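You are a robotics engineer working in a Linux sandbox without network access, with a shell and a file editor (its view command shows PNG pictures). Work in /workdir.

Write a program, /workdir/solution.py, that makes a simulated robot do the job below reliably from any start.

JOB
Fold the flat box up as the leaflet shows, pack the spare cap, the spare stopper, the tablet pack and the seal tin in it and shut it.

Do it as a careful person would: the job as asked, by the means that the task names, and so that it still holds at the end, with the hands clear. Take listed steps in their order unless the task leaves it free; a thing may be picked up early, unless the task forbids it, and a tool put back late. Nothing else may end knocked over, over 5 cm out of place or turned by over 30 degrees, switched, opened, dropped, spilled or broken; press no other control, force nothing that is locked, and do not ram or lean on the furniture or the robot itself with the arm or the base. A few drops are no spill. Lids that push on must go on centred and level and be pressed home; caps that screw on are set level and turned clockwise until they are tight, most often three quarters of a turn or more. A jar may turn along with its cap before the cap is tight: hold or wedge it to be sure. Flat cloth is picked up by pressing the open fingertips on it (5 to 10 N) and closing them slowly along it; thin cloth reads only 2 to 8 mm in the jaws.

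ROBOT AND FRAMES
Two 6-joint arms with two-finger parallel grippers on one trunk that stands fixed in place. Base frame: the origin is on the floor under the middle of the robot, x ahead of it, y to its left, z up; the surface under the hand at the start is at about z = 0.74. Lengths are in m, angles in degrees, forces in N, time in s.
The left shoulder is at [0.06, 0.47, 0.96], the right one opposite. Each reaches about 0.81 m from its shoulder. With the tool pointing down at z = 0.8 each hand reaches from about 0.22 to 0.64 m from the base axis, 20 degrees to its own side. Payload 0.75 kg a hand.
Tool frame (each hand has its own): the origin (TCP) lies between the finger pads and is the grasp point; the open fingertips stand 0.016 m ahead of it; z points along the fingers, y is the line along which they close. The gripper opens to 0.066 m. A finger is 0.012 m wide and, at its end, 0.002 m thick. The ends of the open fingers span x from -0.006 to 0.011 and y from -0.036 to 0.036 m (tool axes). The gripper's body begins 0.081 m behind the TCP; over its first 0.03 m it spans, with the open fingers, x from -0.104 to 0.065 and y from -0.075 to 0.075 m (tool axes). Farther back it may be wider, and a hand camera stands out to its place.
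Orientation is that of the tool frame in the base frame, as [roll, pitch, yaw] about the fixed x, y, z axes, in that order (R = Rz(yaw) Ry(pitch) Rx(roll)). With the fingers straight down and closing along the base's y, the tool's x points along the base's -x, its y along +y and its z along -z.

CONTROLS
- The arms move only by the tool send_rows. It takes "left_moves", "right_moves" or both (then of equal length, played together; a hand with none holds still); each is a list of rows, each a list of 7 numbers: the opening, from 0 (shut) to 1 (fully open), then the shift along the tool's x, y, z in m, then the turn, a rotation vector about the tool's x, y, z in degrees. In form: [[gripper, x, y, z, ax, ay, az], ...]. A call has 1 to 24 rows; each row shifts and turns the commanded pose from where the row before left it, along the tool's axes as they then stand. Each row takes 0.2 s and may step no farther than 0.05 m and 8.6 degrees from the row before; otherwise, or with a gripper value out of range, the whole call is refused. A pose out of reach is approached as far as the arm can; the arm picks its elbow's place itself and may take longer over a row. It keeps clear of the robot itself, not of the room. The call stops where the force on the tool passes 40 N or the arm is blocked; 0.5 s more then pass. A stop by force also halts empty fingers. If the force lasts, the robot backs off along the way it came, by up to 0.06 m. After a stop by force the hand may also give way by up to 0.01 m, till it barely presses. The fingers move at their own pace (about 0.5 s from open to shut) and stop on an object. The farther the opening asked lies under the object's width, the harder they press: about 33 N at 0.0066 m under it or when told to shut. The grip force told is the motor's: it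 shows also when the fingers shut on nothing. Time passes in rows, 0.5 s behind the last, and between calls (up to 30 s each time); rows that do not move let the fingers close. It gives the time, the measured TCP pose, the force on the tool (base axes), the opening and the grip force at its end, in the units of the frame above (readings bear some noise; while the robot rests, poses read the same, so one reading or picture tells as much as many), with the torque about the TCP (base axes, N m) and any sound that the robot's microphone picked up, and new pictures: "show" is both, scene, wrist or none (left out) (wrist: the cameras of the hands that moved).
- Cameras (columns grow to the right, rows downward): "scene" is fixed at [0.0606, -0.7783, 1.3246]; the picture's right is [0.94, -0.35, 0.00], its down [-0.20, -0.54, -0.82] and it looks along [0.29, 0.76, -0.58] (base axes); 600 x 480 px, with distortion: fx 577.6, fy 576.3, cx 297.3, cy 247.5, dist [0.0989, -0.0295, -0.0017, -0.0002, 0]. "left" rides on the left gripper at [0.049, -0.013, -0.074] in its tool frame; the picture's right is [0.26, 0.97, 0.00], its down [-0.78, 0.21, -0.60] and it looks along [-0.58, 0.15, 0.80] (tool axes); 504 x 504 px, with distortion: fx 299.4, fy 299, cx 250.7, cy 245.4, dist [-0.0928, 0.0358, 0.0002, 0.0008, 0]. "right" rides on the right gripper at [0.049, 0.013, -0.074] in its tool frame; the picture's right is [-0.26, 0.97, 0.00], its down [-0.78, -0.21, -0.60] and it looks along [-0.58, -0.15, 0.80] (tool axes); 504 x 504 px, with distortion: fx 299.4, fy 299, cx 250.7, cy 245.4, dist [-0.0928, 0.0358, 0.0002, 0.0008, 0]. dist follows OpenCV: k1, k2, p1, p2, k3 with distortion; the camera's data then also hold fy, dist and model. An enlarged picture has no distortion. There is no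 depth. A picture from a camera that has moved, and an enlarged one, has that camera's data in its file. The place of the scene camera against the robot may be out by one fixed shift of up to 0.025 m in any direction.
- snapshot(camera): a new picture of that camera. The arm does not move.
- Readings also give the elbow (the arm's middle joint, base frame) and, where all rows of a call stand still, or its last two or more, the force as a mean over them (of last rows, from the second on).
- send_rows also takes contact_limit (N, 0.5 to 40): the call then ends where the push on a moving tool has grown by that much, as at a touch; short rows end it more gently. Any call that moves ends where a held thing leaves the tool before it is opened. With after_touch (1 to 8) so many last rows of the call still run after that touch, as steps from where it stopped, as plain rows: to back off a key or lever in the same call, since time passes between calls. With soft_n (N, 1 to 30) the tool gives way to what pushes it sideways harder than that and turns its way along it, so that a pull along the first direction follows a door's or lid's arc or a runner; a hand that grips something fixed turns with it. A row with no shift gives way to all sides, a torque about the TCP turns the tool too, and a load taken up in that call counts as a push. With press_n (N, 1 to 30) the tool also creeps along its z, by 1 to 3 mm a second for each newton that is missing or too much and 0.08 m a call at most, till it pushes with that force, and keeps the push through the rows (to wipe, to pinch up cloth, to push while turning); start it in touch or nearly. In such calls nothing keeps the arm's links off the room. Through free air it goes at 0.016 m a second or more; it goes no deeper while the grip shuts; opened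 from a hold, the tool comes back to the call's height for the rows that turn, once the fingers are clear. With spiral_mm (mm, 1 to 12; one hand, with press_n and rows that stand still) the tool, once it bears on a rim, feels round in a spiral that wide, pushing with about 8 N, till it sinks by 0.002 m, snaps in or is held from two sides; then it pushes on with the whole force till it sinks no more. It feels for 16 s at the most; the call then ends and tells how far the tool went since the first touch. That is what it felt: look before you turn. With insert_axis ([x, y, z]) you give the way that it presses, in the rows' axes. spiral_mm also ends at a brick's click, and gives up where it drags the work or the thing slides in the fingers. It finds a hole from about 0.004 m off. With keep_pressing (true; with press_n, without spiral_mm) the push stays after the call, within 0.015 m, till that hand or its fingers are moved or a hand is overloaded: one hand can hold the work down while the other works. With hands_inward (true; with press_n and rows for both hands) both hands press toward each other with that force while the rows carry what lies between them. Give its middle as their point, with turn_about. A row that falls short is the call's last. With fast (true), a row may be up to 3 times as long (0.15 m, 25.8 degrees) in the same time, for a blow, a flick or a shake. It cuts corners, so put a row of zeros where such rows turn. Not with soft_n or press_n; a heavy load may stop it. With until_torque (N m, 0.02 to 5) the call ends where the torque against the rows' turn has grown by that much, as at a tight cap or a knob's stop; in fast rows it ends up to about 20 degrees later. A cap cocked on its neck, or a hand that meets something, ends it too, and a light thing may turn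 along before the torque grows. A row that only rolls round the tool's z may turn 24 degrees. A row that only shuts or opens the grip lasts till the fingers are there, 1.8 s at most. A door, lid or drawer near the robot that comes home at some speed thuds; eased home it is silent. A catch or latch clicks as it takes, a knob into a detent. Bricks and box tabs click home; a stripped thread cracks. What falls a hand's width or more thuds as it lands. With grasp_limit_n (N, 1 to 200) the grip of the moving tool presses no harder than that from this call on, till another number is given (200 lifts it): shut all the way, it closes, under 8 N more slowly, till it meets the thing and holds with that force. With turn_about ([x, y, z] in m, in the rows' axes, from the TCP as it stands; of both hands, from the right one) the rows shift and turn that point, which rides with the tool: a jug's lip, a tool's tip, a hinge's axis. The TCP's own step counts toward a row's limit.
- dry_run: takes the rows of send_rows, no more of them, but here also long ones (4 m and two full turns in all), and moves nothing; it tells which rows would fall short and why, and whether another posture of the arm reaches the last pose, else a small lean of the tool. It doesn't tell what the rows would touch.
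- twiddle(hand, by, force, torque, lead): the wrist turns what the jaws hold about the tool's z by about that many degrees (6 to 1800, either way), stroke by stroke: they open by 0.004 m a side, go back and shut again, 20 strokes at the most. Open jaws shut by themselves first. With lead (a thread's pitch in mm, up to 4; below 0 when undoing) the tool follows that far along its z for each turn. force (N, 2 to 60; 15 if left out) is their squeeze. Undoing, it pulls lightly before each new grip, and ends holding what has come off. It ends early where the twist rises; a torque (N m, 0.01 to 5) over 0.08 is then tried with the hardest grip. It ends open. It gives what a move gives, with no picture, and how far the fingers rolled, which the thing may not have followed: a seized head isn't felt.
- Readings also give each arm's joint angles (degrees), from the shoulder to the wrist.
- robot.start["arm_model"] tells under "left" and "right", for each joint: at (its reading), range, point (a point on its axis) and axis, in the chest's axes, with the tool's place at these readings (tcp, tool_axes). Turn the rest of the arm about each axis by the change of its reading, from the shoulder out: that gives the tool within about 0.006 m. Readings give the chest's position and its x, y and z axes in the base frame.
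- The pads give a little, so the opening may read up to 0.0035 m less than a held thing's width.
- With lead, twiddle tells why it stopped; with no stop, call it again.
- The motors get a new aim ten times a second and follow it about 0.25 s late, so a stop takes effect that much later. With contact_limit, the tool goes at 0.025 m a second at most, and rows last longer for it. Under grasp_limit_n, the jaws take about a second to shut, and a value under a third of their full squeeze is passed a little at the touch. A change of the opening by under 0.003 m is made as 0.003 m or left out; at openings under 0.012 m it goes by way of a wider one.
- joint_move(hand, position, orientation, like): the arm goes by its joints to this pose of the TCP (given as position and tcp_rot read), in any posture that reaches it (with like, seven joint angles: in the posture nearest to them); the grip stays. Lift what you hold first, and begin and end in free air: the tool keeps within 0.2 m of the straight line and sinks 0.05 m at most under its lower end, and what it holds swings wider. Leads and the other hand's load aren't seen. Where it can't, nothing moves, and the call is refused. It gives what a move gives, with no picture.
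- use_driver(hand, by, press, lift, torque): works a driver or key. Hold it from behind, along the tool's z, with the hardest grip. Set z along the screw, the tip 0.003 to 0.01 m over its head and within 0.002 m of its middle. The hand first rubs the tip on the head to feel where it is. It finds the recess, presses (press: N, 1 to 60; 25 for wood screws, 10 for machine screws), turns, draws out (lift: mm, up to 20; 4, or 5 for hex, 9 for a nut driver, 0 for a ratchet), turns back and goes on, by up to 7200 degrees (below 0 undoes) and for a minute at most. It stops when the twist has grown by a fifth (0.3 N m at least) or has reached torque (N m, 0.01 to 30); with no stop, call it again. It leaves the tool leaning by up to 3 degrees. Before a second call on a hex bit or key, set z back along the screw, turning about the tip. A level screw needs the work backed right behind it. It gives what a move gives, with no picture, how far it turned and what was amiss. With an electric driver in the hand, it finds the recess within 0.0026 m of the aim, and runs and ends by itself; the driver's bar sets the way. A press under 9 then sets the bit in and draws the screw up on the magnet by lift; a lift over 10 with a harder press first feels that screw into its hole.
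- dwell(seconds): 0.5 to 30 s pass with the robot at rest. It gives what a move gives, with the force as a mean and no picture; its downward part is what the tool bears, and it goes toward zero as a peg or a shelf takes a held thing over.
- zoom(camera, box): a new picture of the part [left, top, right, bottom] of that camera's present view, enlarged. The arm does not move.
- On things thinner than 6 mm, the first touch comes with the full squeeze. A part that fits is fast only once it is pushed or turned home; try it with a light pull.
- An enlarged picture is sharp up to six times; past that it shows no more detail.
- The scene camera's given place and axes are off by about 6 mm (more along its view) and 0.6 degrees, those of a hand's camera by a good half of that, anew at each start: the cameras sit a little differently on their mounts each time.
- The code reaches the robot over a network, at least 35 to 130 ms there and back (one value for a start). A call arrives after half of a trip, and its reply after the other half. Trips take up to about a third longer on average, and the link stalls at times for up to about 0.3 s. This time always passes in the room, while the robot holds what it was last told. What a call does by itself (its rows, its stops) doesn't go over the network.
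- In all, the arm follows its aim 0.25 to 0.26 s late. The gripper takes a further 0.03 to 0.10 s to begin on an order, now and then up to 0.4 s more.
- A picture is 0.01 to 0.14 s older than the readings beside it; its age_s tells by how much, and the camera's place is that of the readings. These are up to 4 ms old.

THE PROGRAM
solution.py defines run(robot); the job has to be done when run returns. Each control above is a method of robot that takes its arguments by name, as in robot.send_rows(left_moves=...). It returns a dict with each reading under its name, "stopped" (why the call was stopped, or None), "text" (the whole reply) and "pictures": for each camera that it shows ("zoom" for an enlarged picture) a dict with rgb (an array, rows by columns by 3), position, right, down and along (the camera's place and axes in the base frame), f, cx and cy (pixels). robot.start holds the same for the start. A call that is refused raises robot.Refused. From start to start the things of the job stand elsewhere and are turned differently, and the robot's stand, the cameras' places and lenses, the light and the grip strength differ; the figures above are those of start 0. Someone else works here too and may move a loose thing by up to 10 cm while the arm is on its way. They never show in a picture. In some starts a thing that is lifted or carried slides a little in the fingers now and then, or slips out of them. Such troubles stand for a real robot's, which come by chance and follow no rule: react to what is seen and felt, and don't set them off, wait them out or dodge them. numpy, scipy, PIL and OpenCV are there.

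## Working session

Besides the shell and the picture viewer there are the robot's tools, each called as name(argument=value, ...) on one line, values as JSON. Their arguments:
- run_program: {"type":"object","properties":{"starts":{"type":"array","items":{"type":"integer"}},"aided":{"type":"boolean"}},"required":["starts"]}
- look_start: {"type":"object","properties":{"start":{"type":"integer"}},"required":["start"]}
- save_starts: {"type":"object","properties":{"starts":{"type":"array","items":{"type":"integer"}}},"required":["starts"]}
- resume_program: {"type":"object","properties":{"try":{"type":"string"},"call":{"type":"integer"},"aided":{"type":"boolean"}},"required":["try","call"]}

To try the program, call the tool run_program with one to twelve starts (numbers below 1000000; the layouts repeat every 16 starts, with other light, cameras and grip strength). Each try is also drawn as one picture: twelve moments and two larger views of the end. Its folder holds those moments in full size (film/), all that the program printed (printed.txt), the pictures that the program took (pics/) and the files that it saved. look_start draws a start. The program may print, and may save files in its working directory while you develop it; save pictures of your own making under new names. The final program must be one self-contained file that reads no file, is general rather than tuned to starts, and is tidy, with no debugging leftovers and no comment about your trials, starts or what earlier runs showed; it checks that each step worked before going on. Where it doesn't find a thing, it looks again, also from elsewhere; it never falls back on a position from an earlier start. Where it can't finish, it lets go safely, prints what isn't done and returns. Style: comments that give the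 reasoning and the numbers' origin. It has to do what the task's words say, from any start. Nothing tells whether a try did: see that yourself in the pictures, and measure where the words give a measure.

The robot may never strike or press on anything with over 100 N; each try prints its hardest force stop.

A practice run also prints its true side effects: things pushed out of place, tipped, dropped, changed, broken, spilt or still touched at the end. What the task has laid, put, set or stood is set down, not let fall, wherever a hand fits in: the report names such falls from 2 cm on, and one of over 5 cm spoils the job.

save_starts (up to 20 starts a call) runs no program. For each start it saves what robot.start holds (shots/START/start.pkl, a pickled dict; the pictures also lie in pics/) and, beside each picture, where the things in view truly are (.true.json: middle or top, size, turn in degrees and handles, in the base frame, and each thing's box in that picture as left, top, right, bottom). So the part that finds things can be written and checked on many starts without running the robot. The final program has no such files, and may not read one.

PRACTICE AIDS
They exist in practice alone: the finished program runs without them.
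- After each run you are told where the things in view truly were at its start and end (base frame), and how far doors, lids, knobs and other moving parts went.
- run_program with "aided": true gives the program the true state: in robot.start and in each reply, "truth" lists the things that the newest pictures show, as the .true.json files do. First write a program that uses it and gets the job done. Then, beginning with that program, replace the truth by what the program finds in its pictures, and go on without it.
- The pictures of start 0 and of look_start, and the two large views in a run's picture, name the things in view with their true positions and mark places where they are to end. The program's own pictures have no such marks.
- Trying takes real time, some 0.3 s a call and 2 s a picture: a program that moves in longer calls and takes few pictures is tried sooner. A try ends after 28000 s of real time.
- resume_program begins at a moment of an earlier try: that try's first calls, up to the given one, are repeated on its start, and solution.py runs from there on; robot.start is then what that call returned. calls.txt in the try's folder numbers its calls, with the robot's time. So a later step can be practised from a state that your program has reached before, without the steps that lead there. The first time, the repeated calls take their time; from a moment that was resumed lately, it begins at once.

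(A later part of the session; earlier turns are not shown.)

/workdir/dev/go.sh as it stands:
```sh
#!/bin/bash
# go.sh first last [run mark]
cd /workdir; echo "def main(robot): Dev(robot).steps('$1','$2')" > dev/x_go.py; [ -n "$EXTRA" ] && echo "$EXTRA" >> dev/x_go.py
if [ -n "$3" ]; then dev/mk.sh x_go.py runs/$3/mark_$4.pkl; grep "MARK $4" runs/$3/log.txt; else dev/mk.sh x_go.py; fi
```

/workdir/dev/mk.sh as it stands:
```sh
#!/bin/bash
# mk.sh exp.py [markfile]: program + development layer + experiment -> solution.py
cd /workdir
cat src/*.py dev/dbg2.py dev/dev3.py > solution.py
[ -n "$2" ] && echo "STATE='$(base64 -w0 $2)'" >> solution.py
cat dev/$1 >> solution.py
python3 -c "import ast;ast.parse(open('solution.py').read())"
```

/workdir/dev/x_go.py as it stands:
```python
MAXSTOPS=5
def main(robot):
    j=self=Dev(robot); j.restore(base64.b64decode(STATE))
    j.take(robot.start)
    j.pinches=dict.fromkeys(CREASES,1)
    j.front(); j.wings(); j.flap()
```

View /tmp/m.png

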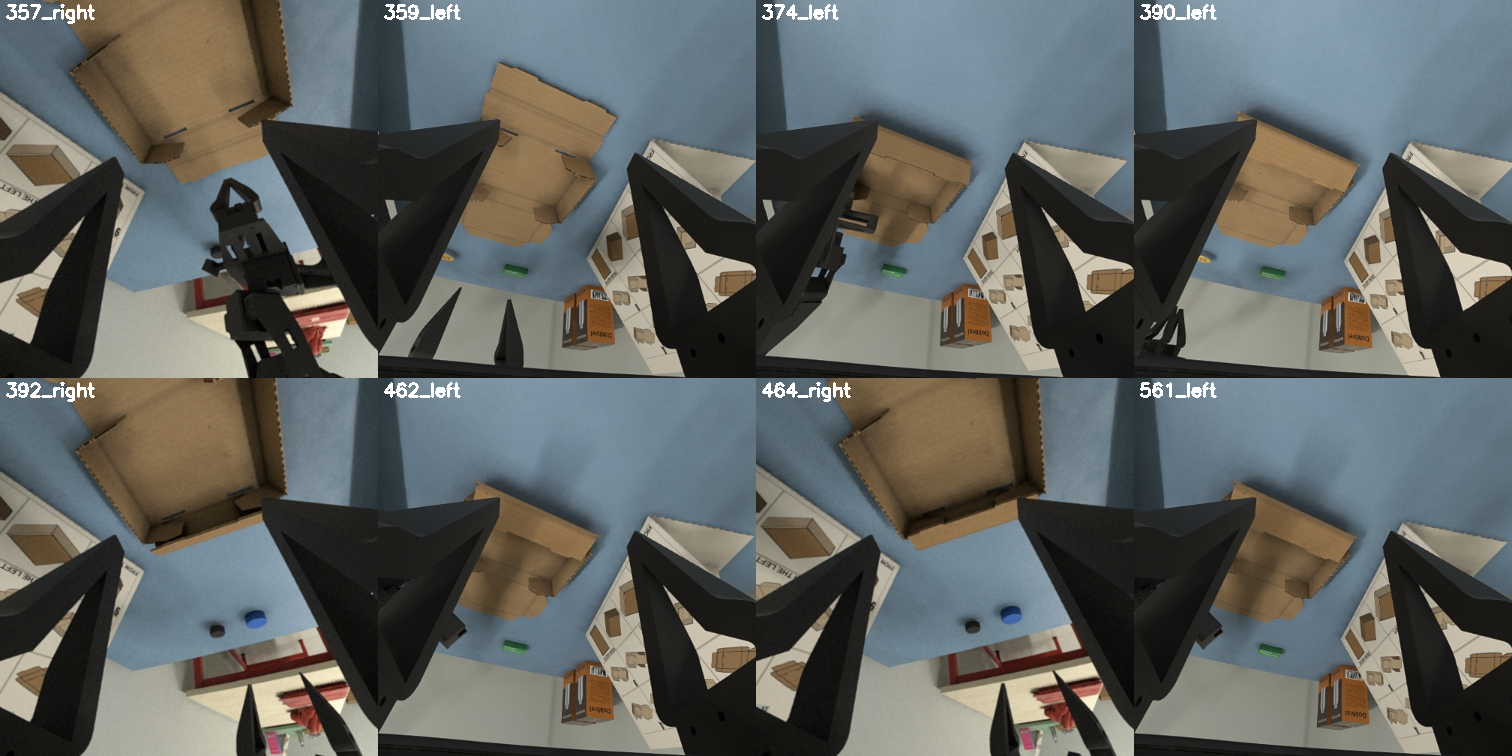

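```bash
cd /workdir; cp -r src src_102; EXTRA="MAXSTOPS=12" dev/go.sh survey front; cat dev/dev3.py | sed -n '1,31p;55,75p' | cut -c1-260
```

```text
import sys,base64,time
FAKE=False; AID=False
def short(k): return k if isinstance(k,str) else k[0].replace(' ear','E')+'NxF'[k[1]+1]
class Dev(Job):
    off=None; shown={}; looks=[]; marks={}
    def __init__(s,robot):
        if STATE: robot.start={**robot.start,'pictures':{h:dict(position=[0,0,0],right=[1,0,0],down=[0,1,0],along=[0,0,1]) for h in HANDS}}
        super().__init__(robot)
    def tbox(s):
        "true box in the calibrated frame"
        s.tb=b=true_box(s.robot.rec[-1],getattr(s,'tb',None))
        if s.off is None: return b
        return Box(s.off[0]+rot_z(rad(s.off[2]))@(b.centre-s.off[1]),b.yaw+s.off[2],b.angles)
    def take(s,r):
        super().take(r)
        if 'truth' in r: s.tbox()
    def note(s,t):
        if isinstance(t,Calibration):
            if 'truth' in s.robot.start: T=true_box(s.robot.start); s.off=(s.box.centre,T.centre,s.box.yaw-T.yaw)
            E=t.misfit(t.state,t.sightings)
            return log(s.robot.n,'cal',len(E),'chi',max(norm(x[4]@e) for x,e in zip(t.sightings,E)).round(1),'blank',s.box.centre[:2],round(s.box.yaw,1),'front',s.table.front,'back',s.far_limit([-300,-150,0,150,300]),[(i.name[-3:],i.place[:2].round().tolist())
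        if t[0]=='LOOK': return 0 if FAKE else s.looked(*t[1:])
        if FAKE: return log('   ',t) if t[0] in('arrange','trouble') else 0
        if 'truth' not in s.robot.start: return log(s.robot.n,t)
        if s.table: s.mark(s.robot.n,True)
        b=s.tbox(); a=b.angles; new={k:v for k,v in a.items() if abs(v-s.shown.get(k,0))>=1.5}; s.shown={**s.shown,**new}
        f=lambda v:','.join(f'{x:.0f}' for x in v); W=s.box.frame()[0].T; d=s.box.local(b.centre)
        log(s.robot.n,t,'|',' '.join(f"{short(k)}={v:.0f}" for k,v in new.items()),f'| d {f(d[:2])} {b.yaw-s.box.yaw:.0f}',*(['tilt',t] if (t:=truth(s.robot.rec[-1]).get('flat box',{}).get('tilt')) else []),'|',
            ' '.join(f"{h[0]} {f(s.box.local(k.point()))} e {f(W@(k.point()-k.goal.p))} F {f(W@k.force)} w{k.width:.0f}" for h,k in s.arms.items() if k.point()[2]<TABLE+150))
    def looked(s,box,doubts,guesses,reach):
        T=s.tbox() if 'truth' in s.robot.start else None
    def fine(s,t,keys=FRONT):
        a=s.tbox().angles; s.note((t,)+tuple(round(a[k],1) for k in keys))
    def stepwise(s,keys=FRONT,when=lambda poses,pace:True):
        "from now on each pose of a move is a call of its own, and is logged"
        move=s.move
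        def split(hand,poses,pace=30,**o):
            if not isinstance(poses,list) or not when(poses,pace): return move(hand,poses,pace,**o)
            for p in poses:
                move(hand,p,pace,**{**o,'rest':0}); a=s.arms[hand]; b=s.tbox(); f=lambda v:','.join(f'{x:.1f}' for x in v)
                log(s.robot.n,'   ',f([b.angles[k] for k in keys]),'tips',f(b.local(a.point((0,-a.width/2,TIP)))[1:]),'|',f(b.local(a.point((0,a.width/2,TIP)))[1:]),f'w {a.width:.1f}/{p.g:.1f} f',s.reading[hand+'_finger_force'],'F',f(b.frame()[0].T@a.force),'b
        s.move=split
```

run_program(starts=[139], aided=true)

```text
start 139: the program ran to its end; ended at 830 s after 356 calls; force stops 0; side effects: none; picture: runs/104_start139/film.png
truly, at the start (base frame, m): flat box middle [0.335, -0.06, 0.741], turned 144.0 degrees; spare cap middle [0.437, 0.304, 0.752], turned -21.0 degrees; flat box inside top [0.334, -0.061, 0.743], turned 144.0 degrees; spare stopper middle [0.473, 0.177, 0.753], turned 8.0 degrees; tablet pack middle [0.52, -0.399, 0.75], turned 26.0 degrees; seal tin middle [0.303, -0.39, 0.749], turned -85.0 degrees; flat box right front ear middle [0.301, 0.086, 0.741], turned to -0.0 degrees (shut 90.0, open 0.0); flat box wall top middle [0.406, 0.038, 0.741], turned to -0.0 degrees (shut 90.0, open 0.0); flat box inner wall middle [0.42, 0.057, 0.741], turned to 0.0 degrees (shut 90.0, open 0.0); flat box front wall middle [0.391, 0.018, 0.741], turned to -0.0 degrees (shut 90.0, open 0.0); flat box right side middle [0.243, 0.007, 0.741], turned to 0.0 degrees (shut 90.0, open 0.0); flat box left back ear middle [0.37, -0.203, 0.741], turned to 0.0 degrees (shut 90.0, open 0.0); flat box left lid wing middle [0.307, -0.273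, 0.741], turned to 0.0 degrees (shut 90.0, open 0.0); flat box back wall middle [0.278, -0.137, 0.741], turned to -0.0 degrees (shut 90.0, open 0.0); flat box left side middle [0.426, -0.127, 0.741], turned to 0.0 degrees (shut 90.0, open 0.0); flat box left front ear middle [0.484, -0.047, 0.741], turned to -0.0 degrees (shut 90.0, open 0.0)
truly, at the end (base frame, m): flat box middle [0.415, 0.006, 0.742], turned 178.0 degrees; spare cap middle [0.435, 0.431, 0.752], turned 8.0 degrees; flat box inside top [0.415, 0.004, 0.743], turned 178.0 degrees; spare stopper middle [0.536, 0.429, 0.753], turned 37.0 degrees; tablet pack middle [0.52, -0.441, 0.75], turned -3.0 degrees; seal tin middle [0.303, -0.437, 0.749], turned -85.0 degrees; flat box wall top middle [0.418, 0.077, 0.785], turned to 89.3 degrees (shut 90.0, open 0.0); flat box front wall middle [0.418, 0.08, 0.763], turned to 89.3 degrees (shut 90.0, open 0.0); flat box inner wall middle [0.418, 0.073, 0.763], turned to 89.8 degrees (shut 90.0, open 0.0); flat box right front ear middle [0.353, 0.079, 0.763], turned to 89.5 degrees (shut 90.0, open 0.0); flat box left front ear middle [0.482, 0.074, 0.763], turned to 89.5 degrees (shut 90.0, open 0.0); flat box lid middle [0.409, -0.181, 0.742], turned to 0.0 degrees (shut 90.0, open 0.0); flat box right back ear middle [0.346, -0.063, 0.763], turned to 90.7 degrees (shut 90.0, open 0.0); flat box left back ear middle [0.48, -0.068, 0.763], turned to 88.2 degrees (shut 90.0, open 0.0); flat box back wall middle [0.412, -0.09, 0.742], turned to -0.0 degrees (shut 90.0, open 0.0); flat box right side middle [0.324, 0.009, 0.763], turned to 89.1 degrees (shut 90.0, open 0.0)
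truly, parts that move: flat box right front ear turns from 90 (shut) to 0 (open) degrees: -0 at the start, -0.1 to 152.8 on the way, 89.5 at the end; flat box wall top turns from 90 (shut) to 0 (open) degrees: -0 at the start, -0 to 89.3 on the way, 89.3 at the end; flat box inner wall turns from 90 (shut) to 0 (open) degrees: 0 at the start, 0 to 110.3 on the way, 89.8 at the end; flat box front wall turns from 90 (shut) to 0 (open) degrees: -0 at the start, -0.1 to 90.7 on the way, 89.3 at the end; flat box right side turns from 90 (shut) to 0 (open) degrees: 0 at the start, 0 to 133.5 on the way, 89.1 at the end; flat box left back ear turns from 90 (shut) to 0 (open) degrees: 0 at the start, -0.4 to 152.6 on the way, 88.2 at the end; flat box left lid wing turns from 90 (shut) to 0 (open) degrees: 0 at the start, 0 to 0 on the way, 0 at the end; flat box back wall turns from 90 (shut) to 0 (open) degrees: -0 at the start, -0.2 to -0 on the way, -0 at the end
```

```bash
cd /workdir; d=$(ls -dt runs/*start139 | head -1); echo $d; sed -n '/== front/,$p' $d/log.txt | cut -c1-190 | head -60; grep STOP $d/log.txt | cut -c1-150
```

```text
runs/104_start139
== front
306 ('squeezed', np.float64(-2.7), 0, array([ 2.3, -0.1]), 11.2) | backEF=88 | d -1,1 0 | l -1,125,2 e -1,2,-0 F -5,4,23 w44
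308 ('peak', 10.3) | top=9 inner=23 | d 1,-3 0 | l 0,117,3 e 0,-4,-0 F -10,16,30 w43
314 LOOK [425.5  18.1] -2.1 front=2 top=0 inner=6(8)
319 clamped | top=0 inner=8 sideN=92 | d -7,-2 -0 | r -98,-15,5 e -11,-3,0 F -10,-13,26 w2
322 under |  | d -7,-1 1 | l 40,161,2 e 2,3,-1 F -7,3,4 w36 r -97,-14,5 e -10,-2,-0 F -7,-8,24 w2
325 rolled | front=90 top=68 inner=28 frontEN=90 sideF=86 frontEF=109 | d -5,-1 -0 | l 39,35,46 e 1,-0,1 F -4,5,10 w36 r -96,-14,5 e -9,-2,0 F -5,-5,21 w2
329 LOOK [421.4  16.9] -2.2 front=49 top=37 inner=9(13) sideN=72(92)
332 hooked | inner=66 frontEF=93 | d 0,1 -0 | l 39,46,26 e 1,7,-4 F -10,6,7 w45 r -91,-11,5 e -8,-1,0 F -1,4,21 w2
333 (89, 92, 45) | front=87 top=76 inner=71 frontEF=89 | d 0,1 -0 | l 39,52,21 e 1,8,-1 F -10,8,5 w38 r -91,-11,5 e -8,-1,0 F -2,1,18 w2
334 (90, 92, 60) | top=78 inner=75 | d 0,2 1 | l 39,54,17 e 1,4,1 F -1,0,6 w30 r -91,-11,5 e -8,-1,0 F -3,2,19 w2
335 pinched | top=77 inner=88 | d 0,3 2 | l 38,71,14 e 0,2,-3 F 8,-6,2 w18 r -91,-11,5 e -8,-1,0 F -4,-3,21 w2
342 ('pressed', 0) | front=91 inner=104 sideN=88 sideF=88 | d -3,-2 1 | l 36,70,14 e -2,1,-3 F 1,-1,0 w9 r -61,67,48 e -1,-1,-1 F 6,11,23 w0
   SOUND 343 heard click, click
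344 ('opened', 2) | top=87 inner=92 | d -3,-2 1 | l 36,70,14 e -2,1,-3 F 3,-3,0 w18 r -61,66,47 e -1,-2,-2 F 4,10,23 w0
351 LOOK [416.6  10.8] -1.4 front=90 top=88 inner=94(90)
356 LOOK [416.2   9.2] -1.4 
MARK front 356
```

```bash
cd /workdir; cat > solution.py <<'E'
def run(robot):
    s = robot.start
    print("stopped:", s["stopped"])
    print({k: s[k] for k in s if k.endswith(("position", "force", "width")) and "chest" not in k})
E
sed -n '325,342p' runs/103_start139/calls.txt | tr '\n' ';'; echo; sed -n '326,345p' runs/104_start139/calls.txt | tr '\n' ';'
```

```text
325 761.0 s send_rows;326 762.2 s send_rows;327 767.4 s send_rows;328 768.4 s send_rows;329 769.4 s send_rows;330 771.4 s send_rows;331 772.4 s send_rows;332 774.3 s send_rows;333 776.6 s send_rows;334 778.0 s send_rows;335 779.8 s send_rows;336 782.8 s send_rows;337 787.6 s send_rows;338 789.6 s send_rows;339 790.8 s send_rows;340 793.8 s send_rows;341 795.0 s send_rows;342 802.7 s send_rows;
326 766.2 s send_rows;327 767.1 s send_rows;328 770.1 s send_rows;329 771.3 s send_rows;330 775.0 s send_rows;331 776.2 s send_rows;332 781.5 s send_rows;333 782.5 s send_rows;334 783.5 s send_rows;335 785.2 s send_rows;336 786.8 s send_rows;337 788.4 s send_rows;338 794.3 s send_rows;339 798.5 s send_rows;340 800.1 s send_rows;341 801.5 s send_rows;342 804.1 s send_rows;343 805.1 s send_rows;344 806.7 s dwell;345 807.9 s send_rows;
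```

resume_program(try="103_start139", call=332, aided=true)

```text
start 139: the program ran to its end; ended at 774 s after 0 calls; force stops 1, the hardest at 40 N; side effects: sp box is still touched; sp box front is still touched; sp box inner is still touched; sp box right side is still touched; picture: runs/105_start139/film.png
truly, at the start (base frame, m): flat box middle [0.335, -0.06, 0.741], turned 144.0 degrees; spare cap middle [0.437, 0.304, 0.752], turned -21.0 degrees; flat box inside top [0.334, -0.061, 0.743], turned 144.0 degrees; spare stopper middle [0.473, 0.177, 0.753], turned 8.0 degrees; tablet pack middle [0.52, -0.399, 0.75], turned 26.0 degrees; seal tin middle [0.303, -0.39, 0.749], turned -85.0 degrees; flat box right front ear middle [0.301, 0.086, 0.741], turned to -0.0 degrees (shut 90.0, open 0.0); flat box wall top middle [0.406, 0.038, 0.741], turned to -0.0 degrees (shut 90.0, open 0.0); flat box inner wall middle [0.42, 0.057, 0.741], turned to 0.0 degrees (shut 90.0, open 0.0); flat box front wall middle [0.391, 0.018, 0.741], turned to -0.0 degrees (shut 90.0, open 0.0); flat box right side middle [0.243, 0.007, 0.741], turned to 0.0 degrees (shut 90.0, open 0.0); flat box left back ear middle [0.37, -0.203, 0.741], turned to 0.0 degrees (shut 90.0, open 0.0); flat box left lid wing middle [0.307, -0.273, 0.741], turned to 0.0 degrees (shut 90.0, open 0.0); flat box back wall middle [0.278, -0.137, 0.741], turned to -0.0 degrees (shut 90.0, open 0.0); flat box left side middle [0.426, -0.127, 0.741], turned to 0.0 degrees (shut 90.0, open 0.0); flat box left front ear middle [0.484, -0.047, 0.741], turned to -0.0 degrees (shut 90.0, open 0.0)
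truly, at the end (base frame, m): flat box middle [0.426, 0.016, 0.742], turned -180.0 degrees; spare cap middle [0.437, 0.43, 0.752], turned 8.0 degrees; flat box inside top [0.426, 0.015, 0.743], turned -180.0 degrees; spare stopper middle [0.539, 0.428, 0.753], turned 37.0 degrees; tablet pack middle [0.521, -0.44, 0.75], turned 0.0 degrees; seal tin middle [0.305, -0.438, 0.749], turned -85.0 degrees; flat box right side middle [0.333, 0.015, 0.763], turned to 87.4 degrees (shut 90.0, open 0.0); flat box left front ear middle [0.491, 0.088, 0.764], turned to 89.4 degrees (shut 90.0, open 0.0); flat box inner wall middle [0.425, 0.076, 0.768], turned to 86.8 degrees (shut 90.0, open 0.0); flat box front wall middle [0.425, 0.091, 0.763], turned to 87.9 degrees (shut 90.0, open 0.0); flat box wall top middle [0.425, 0.089, 0.786], turned to 69.2 degrees (shut 90.0, open 0.0); flat box right back ear middle [0.358, -0.056, 0.764], turned to 88.6 degrees (shut 90.0, open 0.0); flat box left side middle [0.518, 0.017, 0.763], turned to 87.4 degrees (shut 90.0, open 0.0); flat box right front ear middle [0.36, 0.087, 0.764], turned to 89.4 degrees (shut 90.0, open 0.0); flat box back wall middle [0.427, -0.079, 0.741], turned to 0.0 degrees (shut 90.0, open 0.0); flat box left back ear middle [0.495, -0.056, 0.764], turned to 85.8 degrees (shut 90.0, open 0.0)
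truly, parts that move: flat box right front ear turns from 90 (shut) to 0 (open) degrees: -0 at the start, -0.2 to 152.6 on the way, 89.4 at the end; flat box wall top turns from 90 (shut) to 0 (open) degrees: -0 at the start, -0 to 77.9 on the way, 69.2 at the end; flat box inner wall turns from 90 (shut) to 0 (open) degrees: 0 at the start, -0.1 to 99 on the way, 86.8 at the end; flat box front wall turns from 90 (shut) to 0 (open) degrees: -0 at the start, -0.1 to 90.6 on the way, 87.9 at the end; flat box right side turns from 90 (shut) to 0 (open) degrees: 0 at the start, 0 to 133.9 on the way, 87.4 at the end; flat box left back ear turns from 90 (shut) to 0 (open) degrees: 0 at the start, -1.5 to 148.8 on the way, 85.8 at the end; flat box left lid wing turns from 90 (shut) to 0 (open) degrees: 0 at the start, 0 to 0 on the way, 0 at the end; flat box back wall turns from 90 (shut) to 0 (open) degrees: -0 at the start, -0 to 0.2 on the way, 0 at the end
stopped: None
{'left_position': [0.4668, 0.0786, 0.7668], 'left_contact_force': [-7.6, 7.5, 1.1], 'left_mean force': [-3.16, 2.94, 0.34], 'left_width': 0.0265, 'left_finger_force': 1.5, 'right_position': [0.3325, -0.0118, 0.758], 'right_contact_force': [0.2, 0.2, 0.1], 'right_mean force': [0.31, 0.68, 0.06], 'right_width': 0.0148, 'right_finger_force': 0.0}
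```

```bash
cd /workdir; ls; wc -l src/*; diff -r src src_102 && echo same
```

```text
dev
final_081.py
final_083.py
final_102.py
pics
runs
shots
solution.py
src
src_077
src_080
src_081
src_083
src_102
start0
     6 src/0_head.py
   241 src/a_core.py
   169 src/b_box.py
   187 src/c_move.py
   336 src/d_see.py
   295 src/e_work.py
   421 src/f_fold.py
   145 src/f_shut.py
   107 src/g_job.py
  1907 total
same
```

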